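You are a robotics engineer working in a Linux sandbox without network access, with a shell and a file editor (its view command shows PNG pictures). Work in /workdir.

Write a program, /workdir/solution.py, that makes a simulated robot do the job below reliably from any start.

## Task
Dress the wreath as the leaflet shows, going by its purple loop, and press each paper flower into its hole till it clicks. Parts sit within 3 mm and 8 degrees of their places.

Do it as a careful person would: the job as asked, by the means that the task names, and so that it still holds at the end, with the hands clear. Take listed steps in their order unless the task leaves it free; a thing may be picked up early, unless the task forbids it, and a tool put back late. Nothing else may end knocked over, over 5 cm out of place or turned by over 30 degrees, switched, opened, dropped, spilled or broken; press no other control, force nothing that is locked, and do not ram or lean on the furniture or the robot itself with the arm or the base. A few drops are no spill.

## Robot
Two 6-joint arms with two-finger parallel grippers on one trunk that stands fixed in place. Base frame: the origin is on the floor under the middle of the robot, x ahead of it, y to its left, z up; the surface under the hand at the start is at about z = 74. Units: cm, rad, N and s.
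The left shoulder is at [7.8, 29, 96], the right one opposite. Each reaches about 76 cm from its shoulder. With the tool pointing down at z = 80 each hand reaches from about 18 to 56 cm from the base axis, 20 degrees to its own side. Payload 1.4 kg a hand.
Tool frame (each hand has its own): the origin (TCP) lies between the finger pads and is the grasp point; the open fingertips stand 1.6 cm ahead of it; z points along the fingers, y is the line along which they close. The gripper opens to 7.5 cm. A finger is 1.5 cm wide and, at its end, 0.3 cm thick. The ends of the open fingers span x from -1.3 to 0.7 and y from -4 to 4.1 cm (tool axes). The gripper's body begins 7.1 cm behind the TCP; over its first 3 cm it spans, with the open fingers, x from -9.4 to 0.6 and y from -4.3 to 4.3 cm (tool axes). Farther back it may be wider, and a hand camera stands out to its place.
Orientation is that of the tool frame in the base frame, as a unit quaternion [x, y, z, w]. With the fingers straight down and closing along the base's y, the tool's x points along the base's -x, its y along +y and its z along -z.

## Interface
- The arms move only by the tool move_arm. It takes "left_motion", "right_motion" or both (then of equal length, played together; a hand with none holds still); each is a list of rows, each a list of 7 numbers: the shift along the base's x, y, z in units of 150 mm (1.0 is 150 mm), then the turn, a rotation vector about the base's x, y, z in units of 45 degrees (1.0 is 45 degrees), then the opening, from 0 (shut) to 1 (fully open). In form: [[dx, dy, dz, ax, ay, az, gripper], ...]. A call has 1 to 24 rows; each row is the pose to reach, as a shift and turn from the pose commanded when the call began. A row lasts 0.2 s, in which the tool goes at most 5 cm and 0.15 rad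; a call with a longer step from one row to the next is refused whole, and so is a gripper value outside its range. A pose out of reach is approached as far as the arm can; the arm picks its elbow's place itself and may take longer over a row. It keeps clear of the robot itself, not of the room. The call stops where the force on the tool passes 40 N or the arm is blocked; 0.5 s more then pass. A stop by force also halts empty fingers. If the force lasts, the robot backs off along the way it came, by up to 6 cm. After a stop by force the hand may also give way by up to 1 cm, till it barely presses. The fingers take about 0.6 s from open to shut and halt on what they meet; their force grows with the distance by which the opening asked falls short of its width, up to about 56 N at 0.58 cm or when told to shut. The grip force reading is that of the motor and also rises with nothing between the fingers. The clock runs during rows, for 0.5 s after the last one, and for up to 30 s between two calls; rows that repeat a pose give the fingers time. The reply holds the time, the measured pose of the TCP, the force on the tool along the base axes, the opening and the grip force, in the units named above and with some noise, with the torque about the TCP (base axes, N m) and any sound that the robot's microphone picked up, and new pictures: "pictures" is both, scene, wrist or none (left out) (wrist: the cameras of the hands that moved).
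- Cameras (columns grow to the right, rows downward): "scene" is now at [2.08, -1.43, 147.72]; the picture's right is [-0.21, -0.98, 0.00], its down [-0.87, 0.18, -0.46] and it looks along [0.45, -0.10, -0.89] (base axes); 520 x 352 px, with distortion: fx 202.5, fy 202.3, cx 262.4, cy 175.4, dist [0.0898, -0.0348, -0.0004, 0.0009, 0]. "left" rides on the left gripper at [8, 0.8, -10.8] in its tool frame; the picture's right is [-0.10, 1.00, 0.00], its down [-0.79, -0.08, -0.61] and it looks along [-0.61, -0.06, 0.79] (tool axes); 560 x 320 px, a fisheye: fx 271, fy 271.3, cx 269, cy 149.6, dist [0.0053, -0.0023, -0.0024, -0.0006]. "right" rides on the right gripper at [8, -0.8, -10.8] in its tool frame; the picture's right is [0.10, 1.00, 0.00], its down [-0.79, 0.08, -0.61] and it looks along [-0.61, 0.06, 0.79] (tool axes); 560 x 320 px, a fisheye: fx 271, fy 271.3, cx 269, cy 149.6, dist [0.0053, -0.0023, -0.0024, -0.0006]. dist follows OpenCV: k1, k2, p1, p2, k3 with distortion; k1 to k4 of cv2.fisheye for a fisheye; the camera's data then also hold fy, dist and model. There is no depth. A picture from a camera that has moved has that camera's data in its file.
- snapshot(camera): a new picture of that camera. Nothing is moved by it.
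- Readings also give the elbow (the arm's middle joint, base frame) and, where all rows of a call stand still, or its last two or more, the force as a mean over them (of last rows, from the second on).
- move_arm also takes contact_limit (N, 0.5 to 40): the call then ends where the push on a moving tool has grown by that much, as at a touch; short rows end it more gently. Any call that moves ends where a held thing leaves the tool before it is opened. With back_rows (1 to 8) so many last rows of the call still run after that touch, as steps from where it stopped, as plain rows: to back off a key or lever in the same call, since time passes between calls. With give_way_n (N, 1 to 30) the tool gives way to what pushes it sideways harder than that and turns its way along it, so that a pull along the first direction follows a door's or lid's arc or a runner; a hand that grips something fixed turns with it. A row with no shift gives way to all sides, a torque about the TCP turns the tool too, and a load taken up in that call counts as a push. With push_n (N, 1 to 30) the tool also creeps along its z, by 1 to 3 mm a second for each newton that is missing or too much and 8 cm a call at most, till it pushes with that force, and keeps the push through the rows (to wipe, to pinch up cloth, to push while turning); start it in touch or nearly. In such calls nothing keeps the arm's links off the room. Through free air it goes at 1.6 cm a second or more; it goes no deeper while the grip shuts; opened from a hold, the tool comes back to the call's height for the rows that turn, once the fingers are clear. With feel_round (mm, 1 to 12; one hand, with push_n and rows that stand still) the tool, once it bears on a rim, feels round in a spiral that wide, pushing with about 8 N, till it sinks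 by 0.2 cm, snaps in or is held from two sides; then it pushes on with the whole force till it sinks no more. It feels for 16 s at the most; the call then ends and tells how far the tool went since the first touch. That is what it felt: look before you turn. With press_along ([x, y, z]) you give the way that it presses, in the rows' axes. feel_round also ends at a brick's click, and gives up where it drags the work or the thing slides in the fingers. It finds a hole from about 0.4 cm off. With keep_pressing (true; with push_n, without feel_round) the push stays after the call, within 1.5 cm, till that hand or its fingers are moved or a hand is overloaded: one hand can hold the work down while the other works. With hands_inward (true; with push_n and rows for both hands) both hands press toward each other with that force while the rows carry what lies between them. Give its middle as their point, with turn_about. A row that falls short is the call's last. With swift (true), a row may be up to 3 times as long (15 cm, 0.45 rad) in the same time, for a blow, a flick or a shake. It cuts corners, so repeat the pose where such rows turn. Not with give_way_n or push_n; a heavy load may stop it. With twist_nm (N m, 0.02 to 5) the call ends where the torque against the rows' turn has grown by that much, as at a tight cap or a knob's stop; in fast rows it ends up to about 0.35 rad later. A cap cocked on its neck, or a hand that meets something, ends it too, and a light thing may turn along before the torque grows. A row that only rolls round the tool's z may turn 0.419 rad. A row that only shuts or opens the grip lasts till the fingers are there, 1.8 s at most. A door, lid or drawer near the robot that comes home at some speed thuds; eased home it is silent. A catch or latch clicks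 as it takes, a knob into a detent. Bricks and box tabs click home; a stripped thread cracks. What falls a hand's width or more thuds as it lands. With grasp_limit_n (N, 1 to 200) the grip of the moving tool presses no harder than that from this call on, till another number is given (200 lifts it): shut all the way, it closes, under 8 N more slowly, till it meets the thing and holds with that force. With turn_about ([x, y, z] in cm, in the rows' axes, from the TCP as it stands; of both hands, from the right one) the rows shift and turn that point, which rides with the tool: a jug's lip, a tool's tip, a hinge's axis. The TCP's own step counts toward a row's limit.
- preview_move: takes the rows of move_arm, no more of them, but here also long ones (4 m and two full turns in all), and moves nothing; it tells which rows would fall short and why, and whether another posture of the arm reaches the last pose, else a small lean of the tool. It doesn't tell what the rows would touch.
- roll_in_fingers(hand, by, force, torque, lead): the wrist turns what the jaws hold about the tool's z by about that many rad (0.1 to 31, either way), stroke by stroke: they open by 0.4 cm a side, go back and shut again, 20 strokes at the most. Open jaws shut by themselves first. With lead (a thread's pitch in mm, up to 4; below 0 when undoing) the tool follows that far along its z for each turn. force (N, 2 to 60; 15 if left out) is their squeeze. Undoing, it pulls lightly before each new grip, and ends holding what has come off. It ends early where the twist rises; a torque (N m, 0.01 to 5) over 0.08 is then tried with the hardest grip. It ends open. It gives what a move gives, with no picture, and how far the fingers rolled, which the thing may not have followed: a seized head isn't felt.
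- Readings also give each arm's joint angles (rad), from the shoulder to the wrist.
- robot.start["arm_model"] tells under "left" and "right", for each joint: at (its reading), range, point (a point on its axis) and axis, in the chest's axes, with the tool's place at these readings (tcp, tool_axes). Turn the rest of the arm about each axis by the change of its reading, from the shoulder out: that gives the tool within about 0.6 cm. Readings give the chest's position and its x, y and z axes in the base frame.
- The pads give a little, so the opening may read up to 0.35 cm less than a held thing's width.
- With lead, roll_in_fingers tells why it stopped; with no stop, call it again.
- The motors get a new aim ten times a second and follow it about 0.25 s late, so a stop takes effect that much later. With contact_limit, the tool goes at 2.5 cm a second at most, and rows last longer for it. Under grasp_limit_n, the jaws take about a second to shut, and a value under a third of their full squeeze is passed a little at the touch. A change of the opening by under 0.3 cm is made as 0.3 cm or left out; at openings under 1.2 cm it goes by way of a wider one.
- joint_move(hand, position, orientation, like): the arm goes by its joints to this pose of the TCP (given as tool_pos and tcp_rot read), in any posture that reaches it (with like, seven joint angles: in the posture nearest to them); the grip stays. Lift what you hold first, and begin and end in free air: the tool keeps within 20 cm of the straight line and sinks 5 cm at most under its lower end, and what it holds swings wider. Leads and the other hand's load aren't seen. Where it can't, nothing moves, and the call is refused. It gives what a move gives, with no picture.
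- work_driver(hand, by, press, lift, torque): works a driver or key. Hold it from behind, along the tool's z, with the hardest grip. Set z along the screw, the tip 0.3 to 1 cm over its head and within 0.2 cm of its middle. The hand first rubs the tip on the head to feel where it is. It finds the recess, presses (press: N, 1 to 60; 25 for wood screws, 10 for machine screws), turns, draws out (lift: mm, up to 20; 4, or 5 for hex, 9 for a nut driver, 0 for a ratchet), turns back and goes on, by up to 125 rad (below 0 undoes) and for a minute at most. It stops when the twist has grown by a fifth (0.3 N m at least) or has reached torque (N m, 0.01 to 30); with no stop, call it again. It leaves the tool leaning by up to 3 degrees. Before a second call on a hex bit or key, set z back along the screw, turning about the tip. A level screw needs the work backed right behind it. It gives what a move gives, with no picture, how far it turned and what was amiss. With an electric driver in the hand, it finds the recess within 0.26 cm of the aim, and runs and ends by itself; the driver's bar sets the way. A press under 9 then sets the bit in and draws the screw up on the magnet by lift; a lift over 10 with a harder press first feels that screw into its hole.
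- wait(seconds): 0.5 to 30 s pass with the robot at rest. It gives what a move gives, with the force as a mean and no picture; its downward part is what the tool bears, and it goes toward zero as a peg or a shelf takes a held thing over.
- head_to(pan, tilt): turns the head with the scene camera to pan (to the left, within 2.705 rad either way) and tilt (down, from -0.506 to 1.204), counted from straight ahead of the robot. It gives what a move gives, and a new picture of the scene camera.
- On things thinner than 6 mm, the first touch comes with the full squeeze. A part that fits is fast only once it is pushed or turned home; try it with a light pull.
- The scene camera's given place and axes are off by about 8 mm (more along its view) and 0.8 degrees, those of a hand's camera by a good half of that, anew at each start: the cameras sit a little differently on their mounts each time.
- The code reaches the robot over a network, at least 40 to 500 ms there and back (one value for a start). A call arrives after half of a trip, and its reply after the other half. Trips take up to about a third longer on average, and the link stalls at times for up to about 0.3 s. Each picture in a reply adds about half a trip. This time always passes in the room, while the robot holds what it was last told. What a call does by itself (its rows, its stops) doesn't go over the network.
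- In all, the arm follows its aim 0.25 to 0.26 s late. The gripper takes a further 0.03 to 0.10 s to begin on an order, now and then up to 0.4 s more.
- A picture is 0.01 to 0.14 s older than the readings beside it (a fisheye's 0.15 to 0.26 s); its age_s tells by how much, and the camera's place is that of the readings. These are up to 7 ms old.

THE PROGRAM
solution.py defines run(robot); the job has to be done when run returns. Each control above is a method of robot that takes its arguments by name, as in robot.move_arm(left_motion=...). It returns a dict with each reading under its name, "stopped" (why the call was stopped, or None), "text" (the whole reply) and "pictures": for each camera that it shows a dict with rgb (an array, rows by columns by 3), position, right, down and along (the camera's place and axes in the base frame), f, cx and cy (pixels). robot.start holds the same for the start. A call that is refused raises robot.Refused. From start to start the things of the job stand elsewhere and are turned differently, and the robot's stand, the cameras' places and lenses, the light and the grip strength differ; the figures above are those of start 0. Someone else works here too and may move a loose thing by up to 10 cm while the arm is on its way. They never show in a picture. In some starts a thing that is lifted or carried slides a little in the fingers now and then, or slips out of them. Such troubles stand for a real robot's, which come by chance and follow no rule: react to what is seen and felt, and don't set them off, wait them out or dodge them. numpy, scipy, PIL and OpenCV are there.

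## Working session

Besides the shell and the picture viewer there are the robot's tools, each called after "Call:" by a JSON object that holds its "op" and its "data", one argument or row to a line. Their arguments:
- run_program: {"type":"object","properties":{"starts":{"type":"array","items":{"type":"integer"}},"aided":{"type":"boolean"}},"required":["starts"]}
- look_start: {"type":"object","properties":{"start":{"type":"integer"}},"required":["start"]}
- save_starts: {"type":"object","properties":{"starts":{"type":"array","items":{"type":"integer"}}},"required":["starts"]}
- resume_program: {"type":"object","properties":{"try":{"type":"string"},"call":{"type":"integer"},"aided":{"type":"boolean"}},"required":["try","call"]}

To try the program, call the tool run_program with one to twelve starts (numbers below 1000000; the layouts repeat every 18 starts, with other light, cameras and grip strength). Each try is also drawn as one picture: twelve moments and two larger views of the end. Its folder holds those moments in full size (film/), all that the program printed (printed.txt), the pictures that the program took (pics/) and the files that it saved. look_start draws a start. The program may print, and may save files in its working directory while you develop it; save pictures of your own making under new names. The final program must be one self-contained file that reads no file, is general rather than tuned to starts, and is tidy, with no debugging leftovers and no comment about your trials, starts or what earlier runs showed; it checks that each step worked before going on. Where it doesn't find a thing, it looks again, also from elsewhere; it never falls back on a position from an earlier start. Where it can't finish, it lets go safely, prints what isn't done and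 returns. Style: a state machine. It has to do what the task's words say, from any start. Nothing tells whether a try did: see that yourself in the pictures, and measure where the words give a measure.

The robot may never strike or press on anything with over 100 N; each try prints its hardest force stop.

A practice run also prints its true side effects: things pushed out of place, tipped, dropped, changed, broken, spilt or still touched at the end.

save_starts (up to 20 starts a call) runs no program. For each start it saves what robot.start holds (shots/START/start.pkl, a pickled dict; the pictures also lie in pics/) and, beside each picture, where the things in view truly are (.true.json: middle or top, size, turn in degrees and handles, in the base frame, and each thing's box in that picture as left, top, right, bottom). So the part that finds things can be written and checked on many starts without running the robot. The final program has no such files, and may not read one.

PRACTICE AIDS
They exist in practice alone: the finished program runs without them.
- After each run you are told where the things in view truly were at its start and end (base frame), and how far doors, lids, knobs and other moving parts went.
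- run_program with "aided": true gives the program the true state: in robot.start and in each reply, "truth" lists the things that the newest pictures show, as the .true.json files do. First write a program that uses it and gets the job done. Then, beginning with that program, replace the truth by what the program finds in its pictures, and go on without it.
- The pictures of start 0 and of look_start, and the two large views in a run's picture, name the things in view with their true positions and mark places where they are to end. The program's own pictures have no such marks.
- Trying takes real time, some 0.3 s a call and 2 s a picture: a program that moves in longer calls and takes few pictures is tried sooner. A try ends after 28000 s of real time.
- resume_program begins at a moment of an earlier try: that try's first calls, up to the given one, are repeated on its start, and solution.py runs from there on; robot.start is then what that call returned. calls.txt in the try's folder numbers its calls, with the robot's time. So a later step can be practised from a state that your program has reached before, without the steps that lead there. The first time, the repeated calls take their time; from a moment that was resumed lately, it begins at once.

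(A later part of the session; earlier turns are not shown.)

```bash
cd /workdir; cat v/h3.py; echo ------; cat dev/watch.py dev/log.py dev/exp.py dev/e11.py dev/mk.sh; cat /tmp/e.py; ls v dev
```

```text
exec(open('/workdir/v/h2.py').read().split("if __name")[0])
def locate_eyelet(view, hole, tip, axis, reach=1.8):
    r, g, _ = cv2.split(view.rgb)
    green = np.clip(10 * (g - r) / (g + r + 10), 0, 1)
    peg = np.zeros_like(green)
    for profile in (PEG_PROFILE + [-0.05, 0.06], np.vstack([PEG_PROFILE[2:] + [0, 0.06], COLLAR_PROFILE]), CALYX_PROFILE):
        cv2.fillConvexPoly(peg, cv2.convexHull(view.project(lathe(profile, tip, axis)).round().astype(np.int32)), 1)
    spots = np.dstack(np.meshgrid(*[np.arange(-reach - 1, reach + 1.01, 0.04)] * 2))
    pixels = view.project(hole + lifted(spots, 0))
    green, peg = sample(green, pixels), sample(peg, pixels)
    def at(image, shift):
        return cv2.warpAffine(image, np.array([[1, 0, -shift[0] / .04], [0, 1, -shift[1] / .04]]), image.shape)
    core = np.minimum(cv2.GaussianBlur(1-green,(0,0),5),1)
    fit = np.mean([(at(green*(1-peg), RO * d) + at(green*(1-peg), (RO+.1) * d))/2 * (at((1 - green)*(1-peg), RI * d)+at((1 - green)*(1-peg), (RI-.1) * d))/2 for d in circle([1], 24)], 0) * core
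    fit *= norm(spots) < reach
    best = np.argmax(fit - 0.03 * norm(spots)**2)
    m=spots.reshape(-1, 2)[best]
    second=(fit*(norm(spots-m)>.8)).max()
    return hole + lifted(m, 0), fit.ravel()[best], second
RO,RI=float(sys.argv[1]),float(sys.argv[2])
if __name__=='__main__':
  out=[];ims=[];lab=[];last=None
  for c in load():
    v=c['view']; H=hole_places(c['ring']); col,w,ax=c['held']; f=Flower(col,w,ax)
    m,s,s2=locate_eyelet(v,H[c['k']],f.tip,f.axis)
    seen=v.on_level(find_eyelets(v),RING_TOP); d=seen-m; d=d[norm(d).argmin()] if len(d) else np.full(3,9.)
    F=rot(2,bearing(m-v.position))
    out.append((s,s2,*(d@F)[:2],norm(m-H[c['k']]),c,m))
  A=np.array([o[:5] for o in out]); ok=norm(A[:,2:4])<.5
  print('score',np.percentile(A[:,0],[0,1,5,25,50]),'second',np.percentile(A[:,1],[50,95,99,100]),'n',len(A),ok.sum(),'diff mean',A[ok,2:4].mean(0),'sd',A[ok,2:4].std(0),'off',np.percentile(A[:,4],[50,90,99,100]))
  out.sort(key=lambda o:o[0]); done=set()
  for o in out:
    c,m=o[5:]; v=c['view']
    if (c['s'],c['k']) in done: continue
    done.add((c['s'],c['k']))
    x,y=v.project(m).round().astype(int)-35; z=3
    im=cv2.warpAffine(u8(v.rgb[...,::-1]*1.15),np.array([[z,0,-x*z+1],[0,z,-y*z+1.]]),(210,210),flags=cv2.INTER_CUBIC)
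    q=((v.project(m+lifted(circle([.65],24),0))-[x,y])*z+1).round().astype(np.int32); cv2.polylines(im,[q],True,(255,255,0),1)
    ims.append(im); lab.append(f"{c['s']}/{c['i']} {o[0]:.2f} {o[1]:.2f} {o[4]:.1f}")
    if len(ims)==28: break
  mont(ims,7,'/workdir/v/a.png',1,lab)
------


import io, copy, zlib
class _Pick(pickle.Pickler):
    def persistent_id(s, o):
        if isinstance(o, Logged): return 'robot'
        if isinstance(o, type) and o.__name__ in ('Job', 'Link', 'Arm', 'Chain', 'World', 'Flower', 'Glimpse', 'Grasp', 'Kind', 'View'): return o.__name__
def freeze(job):
    b = io.BytesIO(); st = job.link.state; job.link.state = {k: v for k, v in st.items() if k != 'pictures'}
    _Pick(b).dump(job); job.link.state = st
    return zlib.compress(b.getvalue(), 1)
def thaw(data, R):
    class U(pickle.Unpickler):
        def persistent_load(s, n): return R if n == 'robot' else globals()[n]
    return U(io.BytesIO(zlib.decompress(data))).load()
def hook(owner, name):
    def deco(f):
        old = owner[name] if isinstance(owner, dict) else getattr(owner, name)
        new = lambda *a, **k: f(old, *a, **k)
        new.__name__ = name
        if isinstance(owner, dict): owner[name] = new
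        else: setattr(owner, name, new)
    return deco
deg = lambda x: int(round(float(np.degrees(x))))
def fl(f):
    return f'{f.colour} {f.waist.round(1)} ' + ('?' if f.axis is None else f't{deg(np.arccos(np.clip(f.axis[2], -1, 1)))} az{deg(bearing(f.axis))}') + f' tries {f.tries}'
def hd(h): return f'waist {h.waist.round(2)} slant {deg(slant_of(h.axis))} skew {deg(np.arcsin(h.axis[1]))} tip {h.tip.round(2)}'
def tr(R, p):
    t = near(R, p)
    return 'truth none' if not t else f"truth {t['name'][:5]} {t['centre']} t{t['tilt']}"
def watch(R):
    R.views = []
    G = globals()
    @hook(Job, 'locate')
    def _(old, s):
        ok = old(s); f = s.flower
        c = f.waist if f.axis is None else f.tip + f.kind.height / 2 * f.axis
        R.note('   locate', ok, len(s.glimpses), fl(f), 'centre', c.round(1), tr(R, c)); return ok
    @hook(G, 'fit_flower')
    def _(old, *a):
        r = old(*a); R.note('   fit t', deg(np.arccos(r[1][2])), r[0], 'slip', r[2], 'like', float(r[3])); return r
    @hook(G, 'plan_grasp')
    def _(old, w, arm, f, *a, **k):
        g = old(w, arm, f, *a, **k); ax = f.axis @ g.R; c, r = balls(arm, arm.solve(g.p, g.R), g.p, g.R, g.opening); gap = w.distance(c) - r
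        R.note('   grasp', arm.side, 'cost', float(g.cost), 'head/lean/side', [deg(x) for x in g.numbers[:3]], g.numbers[3:], 'slant', deg(slant_of(ax)), 'skew', deg(np.arcsin(ax[1])), 'gap', float(gap.min()), gap.argmin()); return g
    @hook(G, 'plan_lay_down')
    def _(old, w, arm, h, *a):
        r = old(w, arm, h, *a); R.note('   lay', float(r[0]), r[1] + r[2] @ h.waist, 'tilt', deg(np.arccos((r[2] @ h.axis)[2])), 'az', deg(bearing(r[2] @ h.axis))); return r
    @hook(G, 'see_hold')
    def _(old, v, h):
        r = old(v, h); n = r[0] if isinstance(r, tuple) else r; p, M = v.arm.pose(); c = p + M @ (n.tip + n.kind.height / 2 * n.axis)
        R.note('   hold', hd(h), '->', hd(n), 'o', v.arm.opening, 'tilt', deg(np.arccos((M @ n.axis)[2])), c.round(1), tr(R, c)); return r
    @hook(G, 'locate_peg')
    def _(old, v, tip, axis, *a):
        r = old(v, tip, axis, *a); R.peg = (r[0] - landmarks(v, tip, axis)).ravel().round(1), round(float(r[1]), 2); return r
    @hook(G, 'see_peg')
    def _(old, v, h, **k):
        r = old(v, h, **k); R.views.append((len(R.log) - 1, 'peg', h.moved(np.zeros(6)), r and r.moved(np.zeros(6))))
        if not k or not r: p, M = v.arm.pose(); R.note('   peg', *R.peg, r and hd(r), r and f'tilt {deg(np.arccos((M @ r.axis)[2]))}', tr(R, p)[-4:])
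        return r
    @hook(G, 'see_contact')
    def _(old, v, h, hole):
        r = old(v, h, hole); p, M = v.arm.pose(); F = rot(2, bearing(hole - v.position)); R.views.append((len(R.log) - 1, 'contact', h.moved(np.zeros(6)), hole)); t = near(R, p)
        R.note('   contact', 'IN' if r[2] else 'out', 'spot', np.array(r[:2]), 'believed', (p + M @ h.tip - hole) @ F, 'level', float(hole[2] - RING_TOP), 'true z', t and round(t['centre'][2] - t['size'][2] / 2 - RING_TOP, 2), tr(R, p)[-4:]); return r
    @hook(Job, 'threaded')
    def _(old, s):
        r = old(s); p, M = s.arm.pose(); t = near(R, p)
        R.note('   threaded', bool(r), s.tip() - s.mouth, 'tilt', deg(np.arccos((M @ s.hold.axis)[2])), hd(s.hold), 'true z', t and round(t['centre'][2] - t['size'][2] / 2 - RING_TOP, 2), tr(R, p)[-4:]); return r
    @hook(Arm, 'reach')
    def _(old, s, p, M):
        out = []; f = s.follow
        def follow(*a, **k): r = f(*a, **k); out.append((p - s.pose()[0]) @ M); return r
        s.follow = follow; r = old(s, p, M); del s.follow; R.note('   reach', *out); return r
    @hook(Arm, 'press')
    def _(old, s, point, forces, **k):
        r = old(s, point, forces, **k); f = max(forces)
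        if f:
            F = s.reading('wrist_force'); s.look(); p, M = s.pose(); t = near(R, p)
            R.note('   pressed', float(f), 'lever', (s.jacobian(point)[2, 3:]).round(1), 'o', s.opening, 'true z', t and round(t['centre'][2] - t['size'][2] / 2 - RING_TOP, 2), tr(R, p)[-4:])
        return r
    @hook(G, 'fit_arm')
    def _(old, arm, sights, *a):
        r = old(arm, sights, *a); R.note('   calib', arm.side, len(sights), r[0], float(r[1]), np.degrees(arm.errors[:6]), arm.errors[6:9], arm.errors[13:]); return r
    @hook(World, 'note_eyelets')
    def _(old, s, v, k):
        b = s.ring; r = old(s, v, k); W = near(R, np.zeros(3), 'leafy')
        R.note('   eyelets', None if r is None else r - s.holes[k], 'ring', s.ring, 'moved', s.ring - b, 'true', W and true_ring(W)); return r
    @hook(Arm, 'land')
    def _(old, s, *a, **k):
        n = len(R.log); r = old(s, *a, **k); 
        if len(R.log) - n > 5: R.note('   land', len(R.log) - n, (r[3:5] * 1000).round(1))
        return r
    @hook(Link, 'call')
    def _(old, s, control, **k):
        r = old(s, control, **k); e = extra(r) if 'clock' in r else []
        if e or r.get('stopped'): R.note('   !!', control, r.get('stopped') or '', e)
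        return r
def drive(R, job, state, until=None):
    R.frozen = []; t0 = time.process_time()
    try:
        for _ in range(600):
            name = state.__name__; R.frozen.append((len(R.log) - 1, name, freeze(job)))
            R.note(name.upper(), 'clock', job.link.state['clock'], job.arm.side, fl(job.flower) if job.flower else '', 'hole', job.hole, 'cpu', round(time.process_time() - t0))
            state = state(); w = job.world
            if name == 'prepare': R.note('   pattern', w.pattern == "yellow pink white red blue yellow white pink yellow red pink yellow white blue red".split(), 'ring', w.ring, 'shift', job.scene_shift, 'boxes', w.boxes)
            if name == 'survey':
                R.note('   seated', len(w.seated), 'missing', w.missing(), 'ring', w.ring, 'boards', np.array(w.boards).ravel())
                T = [t for t in R.truth if 'head' in t['name']]; W = near(R, np.zeros(3), 'leafy')
                if W:
                    H = hole_places(true_ring(W))
                    for f in w.flowers:
                        if norm((np.array(near(R, f.waist)['centre']) - f.waist)[:2]) > 3: R.note('   ghost', fl(f))
                    for k in w.seated:
                        t = near(R, H[k])
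                        if norm((np.array(t['centre']) - H[k])[:2]) > .35 or t['tilt'] > 6 or abs(t['centre'][2] - t['size'][2] / 2 - RING_TOP + PEG) > .2: R.note('   BAD SEAT', k, H[k], t)
            if state is None or (until and until(job, name)): break
        job.finish()
    except Exception: R.note(traceback.format_exc()); print(traceback.format_exc())
    finally:
        R.note('END seated', len(job.world.seated), 'clock', job.link.state['clock']); R.save(); pickle.dump([(i, n, *[x.__dict__ if isinstance(x, Flower) else x for x in a]) for i, n, *a in R.views], open('views.pkl', 'wb')); pickle.dump(R.frozen, open('frozen.pkl', 'wb'))
def resume(R, run, call):
    i, name, data = [f for f in pickle.load(open(f'/workdir/runs/{run}/frozen.pkl', 'rb')) if f[0] == call][0]
    job = thaw(data, R); return job, getattr(job, name)


# ---------------------------------------------------------------- DEV
import pickle, traceback, time
np.set_printoptions(suppress=True, linewidth=220, precision=2)
class Logged:
    def __init__(s, robot):
        s._r = robot; s.start = robot.start; s.Refused = robot.Refused; s.log = [('start', {}, robot.start)]; s.notes = []
        s.truth = robot.start.get('truth', [])
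    def __getattr__(s, name):
        f = getattr(s._r, name)
        def call(**k):
            try: r = f(**k)
            except s.Refused as e:
                s.note('REFUSED', name, e); raise
            s.log.append((name, k, r))
            if r.get('truth'): s.truth = r['truth']
            return r
        return call
    def note(s, *a):
        s.notes.append(f'{len(s.log)-1}: ' + ' '.join(str(np.round(x, 2)) if isinstance(x, (float, np.ndarray)) else str(x) for x in a))
    def save(s):
        pickle.dump(s.log, open('log.pkl', 'wb')); open('notes.txt', 'w').write('\n'.join(s.notes) + '\n')
def extra(r):
    return [l for l in r['text'].split('\n') if l and not l.startswith(('left_', 'right_', 'chest', 'head pan', 'clock', 'pictures', 'stops so far', 'stopped in', 'left joints allow', 'right joints allow'))]
def true_ring(W):
    a = np.radians(W['yaw'] + 90); return np.array([W['centre'][0] - .9 * np.cos(a), W['centre'][1] - .9 * np.sin(a), a])
def calibrate_truth(link, R, side):
    arm = link.arms[side]
    W = [t for t in R.start['truth'] if 'leafy' in t['name']][0]; ring = true_ring(W)
    c = np.r_[ring[:2], RING_TOP]; rng = np.random.default_rng(0); n = 3000
    Rt = stance(bearing(c - arm.chain.base) + rng.uniform(-1.5, 1.5, n), rng.uniform(-.4, .7, n)) @ rot(2, rng.uniform(-.7, .7, n))
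    look = unit(arm.mount[1] @ [0, -.25, 1]); p = c - apply(Rt, arm.mount[0] + look * rng.uniform(22, 36, n)[:, None])
    a = arm.solve(p, Rt); cam = p + Rt @ arm.mount[0]
    ok = (arm.chain.room(a) > .15) & (p[:, 2] > 87) & (cam[:, 2] > 88) & (p[:, 0] < ring[0] + 8) & ((Rt @ look)[:, 2] < -.6) & (cam[:, 0] > 18)
    a = a[ok]; ch = [a[np.argmin(norm(a - a.mean(0)))]]
    for _ in range(6): ch.append(a[np.argmax(norm((a[:, None] - np.array(ch)) * [2, 2, 2, 1, 1, .7]).min(1))])
    ch.sort(key=lambda a: a[5]); sights = []; views = []
    for a in ch:
        hop(arm, a, rest=4); v = arm.look(); views.append(v); m = number_eyelets(v, ring[2])
        if m: sights.append((v, *m))
    got, q = fit_arm(arm, sights, find_fingertips(views))
    ring = true_ring(near(R, c, 'leafy'))
    arm.errors[13:15] += ring[:2] - got[:2]
    R.note('calib', side, len(sights), 'q', float(q), 'ring off', (got - ring) * [1, 1, 57.3], np.degrees(arm.errors[:6]), arm.errors[6:9], arm.errors[13:])
    R.note('ERRORS', side, arm.errors.tolist())
    return ring
def hop(arm, a, rest=0):
    for lift in (0, .15, .3, .45):
        mid = (arm.angles + a) / 2 - [0, lift, lift / 2, -1.5 * lift, 0, 0]
        p, M = arm.chain.forward(np.vstack([np.linspace(arm.angles, mid, 9), np.linspace(mid, a, 9)]))
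        z = np.minimum(p[:, 2], (p + M @ arm.mount[0])[:, 2])
        if z.min() > min(85, z[0] - .3, z[-1] - .3): break
    if lift: arm.go(mid)
    return arm.go(a, rest)
def park(link, side):
    arm = link.arms[side]; hop(arm, np.array([1.25 * arm.sense, -.1, 1.5, 1.5, 0, 0]))
def state(link, R, side, tag=''):
    arm = link.arms[side]; p, M = arm.pose(); r = link.state
    R.note(tag, 'p', p, 'lean', float(np.degrees(np.arccos(-M[2, 2]))), 'lag', ((arm.angles - arm.command) * 1000).round().astype(int), 'F', r[side + '_wrist_force'], 'o', r[side + '_opening'], r[side + '_gripper_force'], r['stopped'] or '', extra(r) or '')
def near(R, p, name='head'):
    T = [t for t in R.truth if name in t['name']]
    if not T: return None
    return min(T, key=lambda t: norm(np.array(t['centre']) - p))
def tell(R, p):
    t = near(R, p); W = near(R, p, 'leafy')
    if t: R.note('   truth', t['name'][:5], t['centre'], 'tilt', t['tilt'], 'foot', t['foot_top_z'][0], 'wreath', W and W['centre'][:2], W and W['yaw'])
    return t
def restore(R, run, call):
    "link as it was after that call of an earlier try"
    L = pickle.load(open(f'/workdir/runs/{run}/log.pkl', 'rb')); now = R.start; R.start = L[0][2]; link = Link(R); R.start = now
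    cmd = {s: link.arms[s].chain.forward(link.arms[s].angles) for s in SIDES}
    for name, k, r in L[1:call + 1]:
        if 'clock' in r:
            link.state = r
            for a in link.arms.values(): a.update()
        if name == 'joint_move': cmd[k['hand']] = np.array(k['position']), Rotation.from_quat(k['orientation']).as_matrix()
        for s in SIDES:
            if s + '_motion' in k:
                m = np.array(k[s + '_motion'][-1]); cmd[s] = cmd[s][0] + 15 * m[:3], turn(m[3:6] * np.pi / 4) @ cmd[s][1]; link.arms[s].grip = m[6]
    for s in SIDES: link.arms[s].command = link.arms[s].chain.inverse(*cmd[s])
    for l in open(f'/workdir/runs/{run}/notes.txt'):
        if 'ERRORS' in l: link.arms[l.split()[2]].errors = np.array(eval(l[l.index('['):]))
    R.note('restored', list(now.keys())[-6:], link.state['clock'], now.get('clock'))
    return link
def run(robot):
    R = Logged(robot); watch(R); job = Job(R)
    drive(R, job, job.prepare, lambda j, n: n == 'survey' and j.link.state['clock'] > 2500)
#!/bin/bash
cd /workdir; cat src/p*.py dev/log.py dev/exp.py dev/watch.py "$@" > solution.py; python3 -m py_compile solution.py
def sub(f,a,b,cnt=1):
    s=open(f).read(); assert s.count(a)>=1,(f,a); open(f,'w').write(s.replace(a,b) if cnt==0 else s.replace(a,b,cnt))
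def cut(f,a,b,new):
    s=open(f).read(); i=s.index(a); j=len(s) if b is None else s.index(b,i); open(f,'w').write(s[:i]+new+s[j:])
dev:
base0.py
base1.py
e1.py
e10.py
e11.py
e2.py
e3.py
e4.py
e5.py
e6.py
e7.py
e8.py
e9.py
exp.py
kin0.py
log.py
mk.sh
vis0.py
watch.py

v:
a.png
an1.py
an10.py
an11.py
an12.py
an13.py
an14.py
an15.py
an16.py
an17.py
an18.py
an19.py
an2.py
an20.py
an3.py
an4.py
an5.py
an6.py
an7.py
an8.py
an9.py
b.png
c1.py
c2.py
c3.py
calls.py
contacts.pkl
d1.py
d2.py
d3.py
d4.pkl
d4.py
d5.py
d6.py
d7.py
d8.pkl
d8.py
d9.py
f1.py
g1.py
g2.py
g3.py
g4.py
g5.py
g6.py
g7.npy
g7.py
h1.py
h2.py
h3.py
h4.pkl
h4.py
insp.pkl
lag.pkl
lag.py
load.py
m0.png
m1.png
m2.png
mont.py
n.sh
p1.py
p2.py
pics.py
rr.py
s0_left.png
s0_right.png
s0_scene.png
s1.py
s1_left.png
s1_right.png
s1_scene.png
s2.py
s3.py
s4.py
s5.py
s6.py
s7.py
show.py
sum.py
survey.pkl
t1.py
thr.pkl
tk.py
tr.py
truth.txt
```

```bash
cd /workdir; cat v/rr.py v/lag.py v/tk.py v/show.py v/n.sh v/sum.py v/h2.py v/d2.py
```

```text
exec(open('/workdir/v/load.py').read())
for f in ('log','exp','watch'): exec(open(f'/workdir/dev/{f}.py').read())
class Run:
    def __init__(s,name):
        s.name=name; d='/workdir/runs/'+name; s.frozen=pickle.load(open(d+'/frozen.pkl','rb')); j=s.job(10**6); s.L=[]; s.meta={}
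        s.arms=j.link.arms
        for i,n,k,r,link in replay(d):
            s.L.append((n,k,r)); s.meta[i]={sd:(a.angles.copy(),a.heading.copy(),a.opening) for sd,a in link.arms.items()}
    def job(s,i): return thaw([f for f in s.frozen if f[0]<=i][-1][2],None)
    def view(s,i):
        (c,p),=s.L[i][2]['pictures'].items()
        if c=='scene': v=View(p); v.position+=s.job(i).scene_shift; return v
        a=s.arms[c]; a.angles,a.heading,o=s.meta[i][c]; a.link.state=dict(a.link.state); a.link.state[c+'_opening']=o
        return View(p,a)
    def truth(s,i): return s.L[i][2].get('truth',[])
def u8(x): return np.clip(x,0,255).astype(np.uint8)
def views(r):
    V=pickle.load(open(f'/workdir/runs/{r.name}/views.pkl','rb'))
    return [(i,n,*[Flower(**x) if isinstance(x,dict) else x for x in a]) for i,n,*a in V]
def nearest(r,i,p,name='head'):
    T=[t for t in r.truth(i) if name in t['name']]
    return min(T,key=lambda t:norm(np.array(t['centre'])-p)) if T else None
exec(open('/workdir/v/g1.py').read().split("def plot")[0])
A=sys.argv[1:]
for name,a0,b0 in zip(A[::3],map(int,A[1::3]),map(int,A[2::3])):
    print('==',name); last=None
    for i,s,a,b,e,rows,r in commands(name):
        m=lambda x:(x*1000).round().astype(int)
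        if a0<=i<=b0: print(i,len(rows),'moved',m(e-b),'cmd moved',m(rows[-1]-last),'lag',m(rows[-1]-e),'load',a.chain.load(e)[1:4].round(1),'t',r['clock'])
        last=rows[-1]
        if i>b0: break
# python3 v/tk.py run a b : per call tool pose (calibrated) and nearest flower truth in the tool frame
exec(open('/workdir/v/rr.py').read())
args=sys.argv[1:]
while args:
    name,a,b=args[0],int(args[1]),int(args[2]); args=args[3:]; r=Run(name); print(name)
    for i in range(a,b+1):
        n,k,rep=r.L[i]
        if 'clock' not in rep: continue
        side='left' if 'left_motion' in k or k.get('hand')=='left' or k.get('camera')=='left' else 'right'
        arm=r.arms[side]; an,h,o=r.meta[i][side]; p,M=arm.pose(an,h); t=nearest(r,i,p)
        print(' ',i,n[:5],side[0],len(k.get(side+'_motion',[])),'p',p,'q',(an*1000).round().astype(int),'o',o,'F',np.array(rep[side+'_wrist_force']).round().astype(int),t and (t['name'][:4],t['centre'],t['tilt'],((np.array(t['centre'])-p)@M).round(1)))
# python3 v/show.py cols size run:idx[:x,y,z] ...   crops round a base-frame point (default: the job's flower), with the believed flower drawn
exec(open('/workdir/v/rr.py').read())
cols,size=int(sys.argv[1]),int(sys.argv[2]); ims=[];lab=[];RS={}
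for a in sys.argv[3:]:
    name,idx,*pt=a.split(':'); r=RS.setdefault(name,None) or Run(name); RS[name]=r
    for i in map(int,idx.split(',')):
        while not r.L[i][2].get('pictures'): i+=1
        v=r.view(i); j=thaw(([f for f in r.frozen if f[0]>=i] or r.frozen[-1:])[0][2],None); f=j.flower
        hold=r.job(i).hold
        if hold and v.arm:
            V=[x for x in views(r) if x[0]==i]; h=(V[-1][3] or V[-1][2] if V[-1][1]=='peg' else V[-1][2]) if V else j.hold or hold
            p,M=v.arm.pose(); f=Flower(h.colour,p+M@h.waist,M@h.axis); c=f.tip+f.axis*(1 if size<100 else 2)
        else: c=f.waist
        if pt: c=np.array(eval(pt[0]),float)
        x,y=v.project(c).round().astype(int)-size//2; z=1500//cols/size
        im=cv2.warpAffine(u8(v.rgb[...,::-1]*1.15),np.array([[z,0,-x*z+(z-1)/2],[0,z,-y*z+(z-1)/2]]),(int(size*z),)*2,flags=cv2.INTER_CUBIC)
        if f.axis is not None and not pt:
            for prof in (f.kind.bloom,PEG_PROFILE,COLLAR_PROFILE):
                q=((v.project(lathe(prof,f.tip,f.axis))-[x,y])*z+(z-1)/2).astype(np.int32); cv2.polylines(im,[cv2.convexHull(q)],True,(255,255,0),1)
        ims.append(im); lab.append(f'{name[9:]}/{i}')
mont(ims,cols,'/workdir/v/a.png',1,lab)
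#!/bin/bash
# v/n.sh run from to [grep]
awk -F: -v a=$2 -v b=$3 '($1+0>=a && $1+0<=b && $1 ~ /^[0-9]+$/) || $1 !~ /^[0-9]+$/' /workdir/runs/$1/notes.txt | grep -E "${4:-.}" | sed -E 's/ +/ /g; s/\[ /[/g; s/ \]/]/g; s/ cpu [0-9]+//; s/head.lean.side/hls/; s/the commanded pose is now the measured one//; s/hand out of reach, approached as far as the arm can//' | cut -c1-${W:-190}
# compact story of a run: python3 v/sum.py 014_start1 [from to]
import sys,re
for name in sys.argv[1].split(','):
    a,b=(int(sys.argv[2]),int(sys.argv[3])) if len(sys.argv)>3 else (0,99999); out=''
    for l in open(f'/workdir/runs/{name}/notes.txt'):
        m=re.match(r'(\d+): +(.*)',l)
        if not m:
            if 'Error' in l or 'File' in l: out+='\n'+l.strip()
            continue
        i,t=int(m[1]),re.sub(' +',' ',m[2]); w=t.split()
        if not a<=i<=b: continue
        k=w[0]
        if k=='INSPECT': out+=f'\n{i} I {w[3][0]} {w[4]}'
        elif k=='SWEEP': out+=f'\n{i} SWEEP'
        elif k=='locate':
            if w[1]=='False': out+=' NOFIT'
            elif w[2]=='2': out+=' '+re.search(r' t\d+',t)[0].strip()+'/'+w[-1]+'@'+','.join(str(round(float(x))) for x in re.search(r'\[([^]]*)\]',t)[1].split()[:2])
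        elif k=='TAKE': out+=f' T{g}'
        elif k=='grasp': g=w[1][0]+w[3] if 'g' not in dir() or last!='grasp' or float(w[3])<float(g[1:]) else g
        elif k=='CARRY': out+=' C'
        elif k=='hold': out+='('+','.join(re.findall(r'(?:slant|skew) (-?\d+)',t)[-2:])+')'
        elif k=='THREAD': out+=f' TH{w[-3]}'
        elif k=='contact': out+=' '+('+' if w[1]=='IN' else '-')+re.search(r'true z (\S+)',t)[1]
        elif k=='threaded': out+=' ok' if w[1]=='True' else ' NOT'
        elif k=='pressed': out+=f' P{w[1][:2]}:'+re.search(r'true z (\S+)',t)[1]+w[-1]
        elif k=='LAY_DOWN': out+=' LAY'
        elif k=='FIND_WREATH': out+=' FINDW'
        elif k=='!!': out+=' !'+('snap' if 'snap' in t else 'body' if "robot's body" in t else 'blocked' if 'blocked' in t else 'FORCE' if 'passed its limit' in t else 'LEFT' if 'left the tool' in t else t[3:90])
        elif k=='seated' and t.split('boards')[1].count('.')!=6: out+=f' boards{t.split("boards")[1].count(".")//3}'
        elif k in('ghost','BAD','REFUSED'): out+=' '+t[:50]
        elif k=='END': out+='\n'+t
        elif k=='pattern' and w[1]!='True': out+=' WRONG PATTERN'
        last=k
    print('==',name,out)
exec(open('/workdir/v/rr.py').read())
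def load():
    C=pickle.load(open('/workdir/v/thr.pkl','rb'))
    for c in C:
        v=View.__new__(View); v.__dict__.update(c['view']); v.rgb=v.rgb.astype(np.float32)/.8; v.clear=v.clear.astype(np.float32); c['view']=v
    return C
if __name__=='__main__':
  last=None
  for c in load():
    if c['ok'] or (c['s'],c['k'])==last: continue
    last=c['s'],c['k']
    v=c['view']; H=hole_places(c['ring']); seen=v.on_level(find_eyelets(v),RING_TOP); seen=seen[norm(seen-v.position)<32]
    D=norm(seen[:,None]-H)
    print(c['s'],c['i'],'k',c['k'],'free',15-len(c['seated']),[(int(d.argmin()),'S' if d.argmin() in c['seated'] else 'f',round(float(d.min()),1)) for d in D])
exec(open('/workdir/v/rr.py').read())
class A:
    def __init__(s,p): s.p=p
    def pose(s): return s.p
def load():
    C=pickle.load(open('/workdir/v/contacts.pkl','rb'))
    for c in C:
        v=View.__new__(View); v.__dict__.update(c['view']); v.rgb=v.rgb.astype(np.float32); v.arm=A(c['pose']); c['view']=v; c['hold']=Flower(**c['hold'])
    return [c for c in C if c['s']!='016/14']
def greenness(rgb):
    r,g=rgb[...,0],rgb[...,1]
    return np.clip((g-r)/(g+r+10)/0.1,0,1)
def see2(view, hold, hole):
    p, R = view.arm.pose()
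    tip, axis, frame = p + R @ hold.tip, R @ hold.axis, rot(2, bearing(hole - view.position))
    beside = np.ones(view.rgb.shape[:2], np.float32)
    for profile in (PEG_PROFILE + [-0.05, 0.06], np.vstack([PEG_PROFILE[2:] + [0, 0.06], COLLAR_PROFILE]), CALYX_PROFILE):
        cv2.fillConvexPoly(beside, cv2.convexHull(view.project(lathe(profile, tip, axis)).round().astype(np.int32)), 0)
    patch = np.dstack(np.meshgrid(*[np.linspace(-1.5, 1.5, 101)] * 2))
    pixels, radius = view.project(hole + lifted(patch, 0) @ frame.T), norm(patch)
    green=greenness(view.rgb)
    fit = cv2.filter2D(sample((0.5-green)*beside,pixels), -1, (2.0*(radius < EYELET_WIDTH/2)-(radius<0.92)).astype(np.float32), borderType=cv2.BORDER_CONSTANT)/(radius<0.65).sum()
    middle = patch.reshape(-1,2)[(fit-0.3*radius**2).argmax()]
    ahead, aside = ((view.on_level(view.project(tip), hole[2]) - hole) @ frame)[:2] - middle
    g=sample(green,view.project(tip+np.linspace(0,1,11)[:,None]*axis))
    return ahead, aside, g, middle, fit[radius<0.8].max()
if __name__=='__main__':
    C=load(); C.sort(key=lambda c:-c['z'])
    for c in C:
        c['old']=see_contact(c['view'],c['hold'],c['hole']); c['new']=see2(c['view'],c['hold'],c['hole'])
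    D=np.array([np.array(c['new'][:2])-c['old'][:2] for c in C]); print(np.percentile(D,[5,25,50,75,95],axis=0).T)
    print('middle',np.percentile([c['new'][3] for c in C],[0,5,25,50,75,95,100],axis=0).T,'fit',np.percentile([c['new'][4] for c in C],[0,2,5,25,50,75,100]))
    for lo,hi in((-.12,.5),(-.32,-.12),(-.52,-.32),(-.62,-.52),(-.72,-.62),(-.87,-.72),(-2,-.87)):
        S=[c for c in C if lo<c['z']<=hi]; G=np.array([c['new'][2] for c in S]); a=np.array([c['new'][0] for c in S])
        print(lo,hi,len(S),'ahead',np.percentile(a,[0,10,50,90,100]))
    S=[c for c,d in zip(C,D) if norm(d)>.3 or c['new'][4]<.2]; print(len(S))
    ims=[];lab=[]
    for c in S[:32]:
        v=c['view']; p,M=c['pose']; h=c['hold']; tip=p+M@h.tip; size=50; z=3.7
        x,y=v.project(tip+.3*M@h.axis).round().astype(int)-size//2
        im=cv2.warpAffine(u8(v.rgb[...,::-1]*1.15),np.array([[z,0,-x*z+(z-1)/2],[0,z,-y*z+(z-1)/2]]),(int(size*z),)*2,flags=cv2.INTER_CUBIC)
        F=rot(2,bearing(c['hole']-v.position)); t=v.on_level(v.project(tip),c['hole'][2])
        for k,col in(('old',(0,0,255)),('new',(255,255,0))):
            m=t-F@np.r_[c[k][:2],0]; q=((v.project(m+lifted(circle([.65],24),0))-[x,y])*z+(z-1)/2).astype(np.int32); cv2.polylines(im,[q],True,col,1)
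        ims.append(im); lab.append(f"{c['s'][1:]}/{c['i']} z{c['z']:.1f}")
    mont(ims,8,'/workdir/v/a.png',1,lab)
```

```bash
cd /workdir; W=200 v/n.sh 019_start24 205 225; echo; W=200 v/n.sh 019_start26 243 256; echo;  W=200 v/n.sh 019_start27 234 247; echo;  W=200 v/n.sh 019_start27 580 592; echo; W=200 v/n.sh 019_start35 850 863
```

```text
 [89.62 43.25 1.57 13.75 7.62 84.]
 [91.69 -46.39 1.03 3.75 7.05 84.]]
207: seated 4 missing 0 ring [50.26 1.83 0.01] boards [47. 26. -0. 47.25 -31.5 -0.]
207: INSPECT clock 443.6 right pink [60. -46.2 76.8] ? tries 0 hole 0
211: fit t 1 [58.85 -46.24 77.09] slip [0.01 0.01 0.01] like 0.86
211: locate True 2 pink [58.7 -46.1 77.3] t0 az0 tries 0.25 centre [58.7 -46.1 76.3] truth peony [59.3, -46.2, 76.5] t0
211: PLAN clock 456.3 right pink [58.7 -46.1 77.3] t0 az0 tries 0.25 hole 0
211: grasp left cost 90.38 hls [-68, 60, 14] [7.49 0.21 0.83] slant 60 skew 14 gap -2.29 44
211: grasp right cost 1.09 hls [-77, 26, 1] [7.48 0.02 0.6] slant 26 skew 1 gap 1.4 2
211: TAKE clock 456.3 right pink [58.7 -46.1 77.3] t0 az0 tries 0.25 hole 0
213: fit t 2 [58.82 -46.25 77.23] slip [0.01 -0.04 0.05] like 0.86
213: locate True 3 pink [58.8 -46.2 77.4] t0 az0 tries 0.25 centre [58.8 -46.2 76.4] truth peony [59.3, -46.2, 76.5] t0
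213: grasp right cost 1.09 hls [-75, 26, 1] [7.5 0.04 0.62] slant 26 skew 1 gap 1.39 2
216: reach [0. -0.22 0.17] [0.32 -0.28 0.69]
218: SURVEY clock 476.0 right pink [58.8 -46.2 77.4] ? tries 1.25 hole 0
220: seated 4 missing 0 ring [50.25 1.75 0.01] boards [47. 26. -0. 47.25 -31.5 0.]
220: INSPECT clock 479.9 right pink [60. -46.2 76.8] ? tries 1.25 hole 0
224: fit t 5 [58.76 -45.98 77.22] slip [0.02 -0.05 0.01] like 0.86
224: locate True 2 pink [58.6 -46.1 77.4] t0 az-180 tries 1.5 centre [58.6 -46.1 76.4] truth peony [59.3, -46.2, 76.5] t0
224: PLAN clock 491.4 right pink [58.6 -46.1 77.4] t0 az-180 tries 1.5 hole 0
224: grasp left cost 90.25 hls [-58, 60, 3] [7.5 0.08 0.88] slant 60 skew 3 gap -2.37 44
224: grasp right cost 1.11 hls [20, 26, 1] [7.5 -0.02 0.68] slant 26 skew 1 gap 1.41 20
224: TAKE clock 491.4 right pink [58.6 -46.1 77.4] t0 az-180 tries 1.5 hole 0

 [88.31 47.47 0.15 7.55 13.75 84.]
 [91.7 -41.35 1.11 3.91 6.82 84.]]
244: contact IN spot [-1.3 0.01] believed [-0.07 -0.12 -0.83] level -0.23 true z -1.05] t2
245: PRESS clock 561.8 left red [51.2 31.8 78.] t63 az-80 tries 0.75 hole 14
246: threaded True [-0.04 -0.03 -1.03] tilt 1 waist [0.01 0. 0.91] slant 32 skew -2 tip [1.9 0.12 3.97] true z -1.25] t2
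247: !! move_arm ['heard: snap']
248: pressed 21.0 lever [-8.7 0.3 -0.1] o 3.59 true z -1.45] t0
251: SURVEY clock 570.5 left red [51.2 31.8 78.] t63 az-80 tries 0.75 hole 14
253: seated 6 missing 0 ring [48. 5.06 -0.09] boards [47.5 -26.75 -0. 47.86 30.13 -0.03]
253: ghost red [23.2 -55.8 76.8] ? tries 0
253: INSPECT clock 575.9 left yellow [75.2 21.8 76.8] ? tries 0 hole 14

 [88.76 33.05 0.18 7.85 13.55 84.]
 [92.37 -57.33 0.98 3.74 7.35 84.]]
236: reach [0.16 0.03 -0.06] [-0.14 -0.02 -0.08]
238: !! move_arm ['heard: snap']
239: pressed 21.0 lever [-10. 0.4 -0.1] o 3.74 true z -1.4] t0
242: SURVEY clock 507.9 right yellow [41. -56.7 75.7] t52 az-156 tries 0.25 hole 0
244: seated 5 missing 0 ring [47.31 -12.96 -0.02] boards [51.47 -41.25 -0.07 45.96 16.37 -0.01]
244: INSPECT clock 512.6 right pink [34.2 -51. 76.8] ? tries 0 hole 0

 [88.76 33.05 0.18 7.85 13.55 84.]
 [92.37 -57.33 0.98 3.74 7.35 84.]]
580: contact IN spot [-0.91 0.02] believed [-0.02 -0.11 -0.66] level 0.03 true z -0.65] t5
581: PRESS clock 1313.6 left white [54. 7.1 75.6] t63 az71 tries 0.25 hole 6
582: threaded True [-0.1 -0.02 -1.05] tilt 3 waist [0.42 0. 1.19] slant 37 skew -15 tip [2.49 0.94 3.98] true z -1.15] t5
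583: !! move_arm ['heard: snap']
584: pressed 21.0 lever [-9.5 2.9 -1.1] o 3.67 true z -1.45] t0
587: SURVEY clock 1321.8 left white [54. 7.1 75.6] t63 az71 tries 0.25 hole 6
590: seated 12 missing 0 ring [47.19 -13.05 -0.02] boards [51.49 -41.25 -0.07 45.95 16.35 -0.01]
590: INSPECT clock 1328.9 left yellow [64.2 30.2 76.8] ? tries 0 hole 6

 [82.5 37.88 1.57 6.88 5.5 84.]
 [85.21 -56.3 0.88 3.73 7.36 84.]]
851: contact IN spot [-1.07 -0.01] believed [-0.11 0.05 -0.74] level -0.24 true z -0.9] t3
852: PRESS clock 2190.6 left pink [34.7 6.2 76.1] t56 az-133 tries 0.5 hole 7
853: threaded True [-0.09 0.09 -0.96] tilt 3 waist [0.04 -0. 1.26] slant 30 skew -6 tip [1.78 0.38 4.28] true z -1.2] t3
854: !! move_arm ['heard: snap']
855: pressed 21.0 lever [-6.8 3.8 -0.8] o 4.71 true z -1.4] t2
858: SURVEY clock 2200.8 left pink [34.7 6.2 76.1] t56 az-133 tries 0.5 hole 7
861: seated 10 missing 1 ring [41.51 -12.83 -0.02] boards [42.01 15.24 -0. 41.75 -41.25 0.]
861: INSPECT clock 2208.1 right yellow [47.5 -51.8 76.8] ? tries 0 hole 7
```

```bash
cd /workdir; for a in "24 225 245" "26 253 300" "27 244 275" "27 590 625" "35 861 900"; do set -- $a; echo "== $1"; W=200 v/n.sh 019_start$1 $2 $3 'APPROACH|THREAD|LAY_D|!!|eyelets|contact|peg|hold' | grep -v '^ \['; done
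```

```text
== 24
233: peg [-3.5 0.2 -3. 0.] 0.19 None None] t0
233: hold waist [-0.11 0. 0.31] slant 26 skew 0 tip [1.43 0.02 3.45] -> waist [-0.17 0. 0.34] slant 26 skew -4 tip [1.37 0.22 3.47] o 4.64 tilt 3 [58.6 -46.1 83.4] truth peony [59.3, -46.2, 83.4] t0
233: APPROACH clock 515.9 right pink [58.6 -46. 77.4] t0 az-180 tries 1.5 hole 1
235: hold waist [-0.17 0. 0.34] slant 26 skew -4 tip [1.37 0.22 3.47] -> waist [-0.17 0.03 0.36] slant 24 skew 2 tip [1.26 -0.1 3.55] o 4.64 tilt 7 [59.5 -4.1 83.8] truth peony [59.4, -4.2, 83.9] t5
235: THREAD clock 521.8 right pink [58.6 -46. 77.4] t0 az-180 tries 1.5 hole 1
236: LAY_DOWN clock 524.5 right pink [58.6 -46. 77.4] t0 az-180 tries 1.5 hole 1
== 26
266: hold waist [-0.02 -0. 1.13] slant 46 skew 19 tip [1.83 -0.9 2.88] -> waist [-0.13 0.06 1.21] slant 43 skew 19 tip [1.62 -0.8 3.09] o 3.56 tilt 3 [75.2 22.1 83.3] truth chrys [75.3, 22.2, 83.3] t0
266: APPROACH clock 614.4 left yellow [75. 22.2 76.6] t0 az180 tries 0.25 hole 0
268: peg [3.2 -0.3 0.5 -1.5] 0.22 None None] t5
268: hold waist [-0.13 0.06 1.21] slant 43 skew 19 tip [1.62 -0.8 3.09] -> waist [-0.18 0.01 1.3] slant 46 skew 20 tip [1.66 -0.9 3.06] o 3.54 tilt 4 [58.1 1.6 83.3] truth chrys [58.3, 1.5, 83.1] t5
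268: THREAD clock 619.9 left yellow [75. 22.2 76.6] t0 az180 tries 0.25 hole 0
270: eyelets [-0.01 0.01 0.] ring [48.05 5.37 -0.09] moved [0.06 0.31 -0.] true [48.1 5.38 -0.09]
270: peg [2.1 3.8 0.5 -1.] 0.56 waist [-0.19 0.04 1.31] slant 33 skew 19 tip [1.21 -0.85 3.44] tilt 12] t2
272: eyelets [-0.01 -0. 0.] ring [47.98 5.19 -0.09] moved [-0.07 -0.18 -0.] true [48.1 5.38 -0.09]
272: peg [-0.5 -3.2 0. -1.5] 0.74 waist [-0.13 0.02 1.34] slant 39 skew 19 tip [1.47 -0.84 3.34] tilt 5 t13
274: eyelets [0. -0.01 0.] ring [47.93 4.67 -0.1] moved [-0.05 -0.52 -0.] true [48.1 5.38 -0.09]
274: peg [1.2 2.9 0.5 0.] 0.7 waist [-0.14 0.05 1.34] slant 31 skew 19 tip [1.17 -0.81 3.53] tilt 7] t9
276: eyelets [-0. 0.01 0.] ring [47.93 5.04 -0.09] moved [0. 0.37 0.] true [48.1 5.38 -0.09]
276: peg [-1.6 -2.8 0. -0.5] 0.71 waist [-0.11 0.06 1.35] slant 38 skew 20 tip [1.46 -0.86 3.35] tilt 6 t15
278: eyelets [0. -0.01 0.] ring [47.91 4.69 -0.1] moved [-0.02 -0.35 -0.] true [48.1 5.38 -0.09]
278: peg [1.5 2.6 0. 0.5] 0.7 waist [-0.14 0.05 1.34] slant 31 skew 19 tip [1.2 -0.81 3.52] tilt 6] t9
280: eyelets [-0. 0.01 0.] ring [47.96 5.09 -0.09] moved [0.06 0.41 0.] true [48.1 5.38 -0.09]
280: peg [-1.5 -2.6 0. -0.5] 0.71 waist [-0.11 0.06 1.35] slant 38 skew 20 tip [1.46 -0.86 3.35] tilt 6 t15
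282: eyelets [0.01 -0.01 0.] ring [47.94 4.75 -0.1] moved [-0.02 -0.35 -0.] true [48.1 5.38 -0.09]
282: peg [1.1 2.8 0. 0.5] 0.68 waist [-0.14 0.06 1.34] slant 31 skew 20 tip [1.19 -0.84 3.51] tilt 6] t9
283: LAY_DOWN clock 639.8 left yellow [75. 22.2 76.6] t0 az180 tries 0.25 hole 0
== 27
257: peg [-7.3 3.7 -3.5 1.] 0.36 None None t58
257: hold waist [0.13 -0. 0.99] slant 32 skew 24 tip [1.81 -1.43 3.7] -> waist [0.09 -0. 1.03] slant 32 skew 22 tip [1.82 -1.3 3.79] o 4.43 tilt 56 [34.8 -52.7 82.9] truth peony [35.1, -52.5, 83.0] t5
257: APPROACH clock 548.7 right pink [33.7 -51.9 76.2] t56 az132 tries 0.25 hole 1
259: peg [-6.8 3. -3.5 1.] 0.42 None None] t5
259: hold waist [0.09 -0. 1.03] slant 32 skew 22 tip [1.82 -1.3 3.79] -> waist [0.09 -0. 1.01] slant 33 skew 22 tip [1.84 -1.32 3.74] o 4.43 tilt 1 [55.9 -19.8 83.9] truth peony [56.0, -19.7, 84.1] t5
259: THREAD clock 554.7 right pink [33.7 -51.9 76.2] t56 az132 tries 0.25 hole 1
261: eyelets [-0. -0.01 0.] ring [47.17 -13.47 -0.02] moved [-0.14 -0.5 0.] true [47.3 -12.98 -0.02]
261: peg [-5.6 3. -2.5 0.5] 0.57 waist [0.14 0.05 1.04] slant 29 skew 28 tip [1.65 -1.61 3.73] tilt 7] t4
262: LAY_DOWN clock 560.1 right pink [33.7 -51.9 76.2] t56 az132 tries 0.25 hole 1
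== 27
602: hold waist [-0.22 -0. 0.75] slant 37 skew -1 tip [1.42 0.05 2.89] -> waist [-0.28 -0.04 0.89] slant 34 skew -5 tip [1.2 0.2 3.13] o 3.7 tilt 6 [63.6 30.8 83.3] truth chrys [64.0, 30.1, 83.6] t1
602: APPROACH clock 1364.9 left yellow [63.2 30.8 76.4] t0 az-180 tries 0.25 hole 5
604: hold waist [-0.28 -0.04 0.89] slant 34 skew -5 tip [1.2 0.2 3.13] -> waist [-0.35 0.01 1.01] slant 34 skew -2 tip [1.18 0.11 3.24] o 3.7 tilt 3 [39.8 -20.8 83.] truth chrys [39.7, -20.8, 82.6] t5
604: THREAD clock 1371.5 left yellow [63.2 30.8 76.4] t0 az-180 tries 0.25 hole 5
606: eyelets [0.01 -0. 0.] ring [47.48 -13.12 -0.02] moved [0.29 -0.07 0.] true [47.2 -12.98 -0.02]
606: peg [-5.4 3.6 -1. 1.] 0.44 waist [-0.39 0.1 1.] slant 29 skew 7 tip [0.93 -0.23 3.33] tilt 9 t13
607: LAY_DOWN clock 1376.8 left yellow [63.2 30.8 76.4] t0 az-180 tries 0.25 hole 5
625: hold waist [0.1 0. 0.81] slant 28 skew -9 tip [1.33 0.44 3.17] -> waist [0.09 -0.06 0.94] slant 29 skew -12 tip [1.35 0.52 3.26] o 3.7 tilt 54 [36.4 16.1 84.8] truth chrys [36.4, 16.1, 85.0] t52
625: APPROACH clock 1428.2 right yellow [36.7 15.8 77.9] t52 az-76 tries 2.0 hole 5
== 35
875: peg [0.1 4.7 -1. 0.] 0.13 None None t52
875: hold waist [-0.11 -0. 0.35] slant 32 skew 1 tip [1.32 -0.04 2.64] -> waist [0.17 -0. 0.64] slant 32 skew 7 tip [1.58 -0.32 2.92] o 3.18 tilt 5 [48.9 -52.7 82.9] truth chrys [48.7, -53.4, 82.3] t5
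875: APPROACH clock 2250.9 right yellow [47.8 -52.6 76.7] t0 az180 tries 0.25 hole 5
877: peg [4.2 1.1 0. 3.] 0.27 None None t48
877: hold waist [0.17 -0. 0.64] slant 32 skew 7 tip [1.58 -0.32 2.92] -> waist [0.26 -0. 0.8] slant 32 skew 13 tip [1.66 -0.62 3.03] o 3.18 tilt 8 [33.8 -21.3 82.8] truth chrys [33.9, -22.3, 82.4] t48
877: THREAD clock 2257.3 right yellow [47.8 -52.6 76.7] t0 az180 tries 0.25 hole 5
879: eyelets [-0.19 -0.11 0.] ring [42.06 -12.49 0.02] moved [0.55 0.34 0.04] true [42.1 -12.82 0.02]
879: peg [3.2 -2.1 -0.5 2.5] 0.16 None None t41
881: eyelets [-0.26 -0.16 0.] ring [42.61 -12.71 0.05] moved [0.55 -0.22 0.03] true [42.5 -12.85 0.05]
881: peg [0.1 5.1 3. 5.5] 0.19 None None t32
883: peg [-5.4 4. -5. 2.] 0.1 None None t32
883: hold waist [0.34 -0.01 0.94] slant 36 skew 39 tip [1.58 -1.69 2.64] -> waist [0.29 -0.01 1.] slant 34 skew 49 tip [1.28 -2.05 2.47] o 3.18 tilt 24 [36. -21.2 83.8] truth chrys [36.2, -21.9, 83.5]
883: LAY_DOWN clock 2268.4 right yellow [47.8 -52.6 76.7] t0 az180 tries 0.25 hole 5
```

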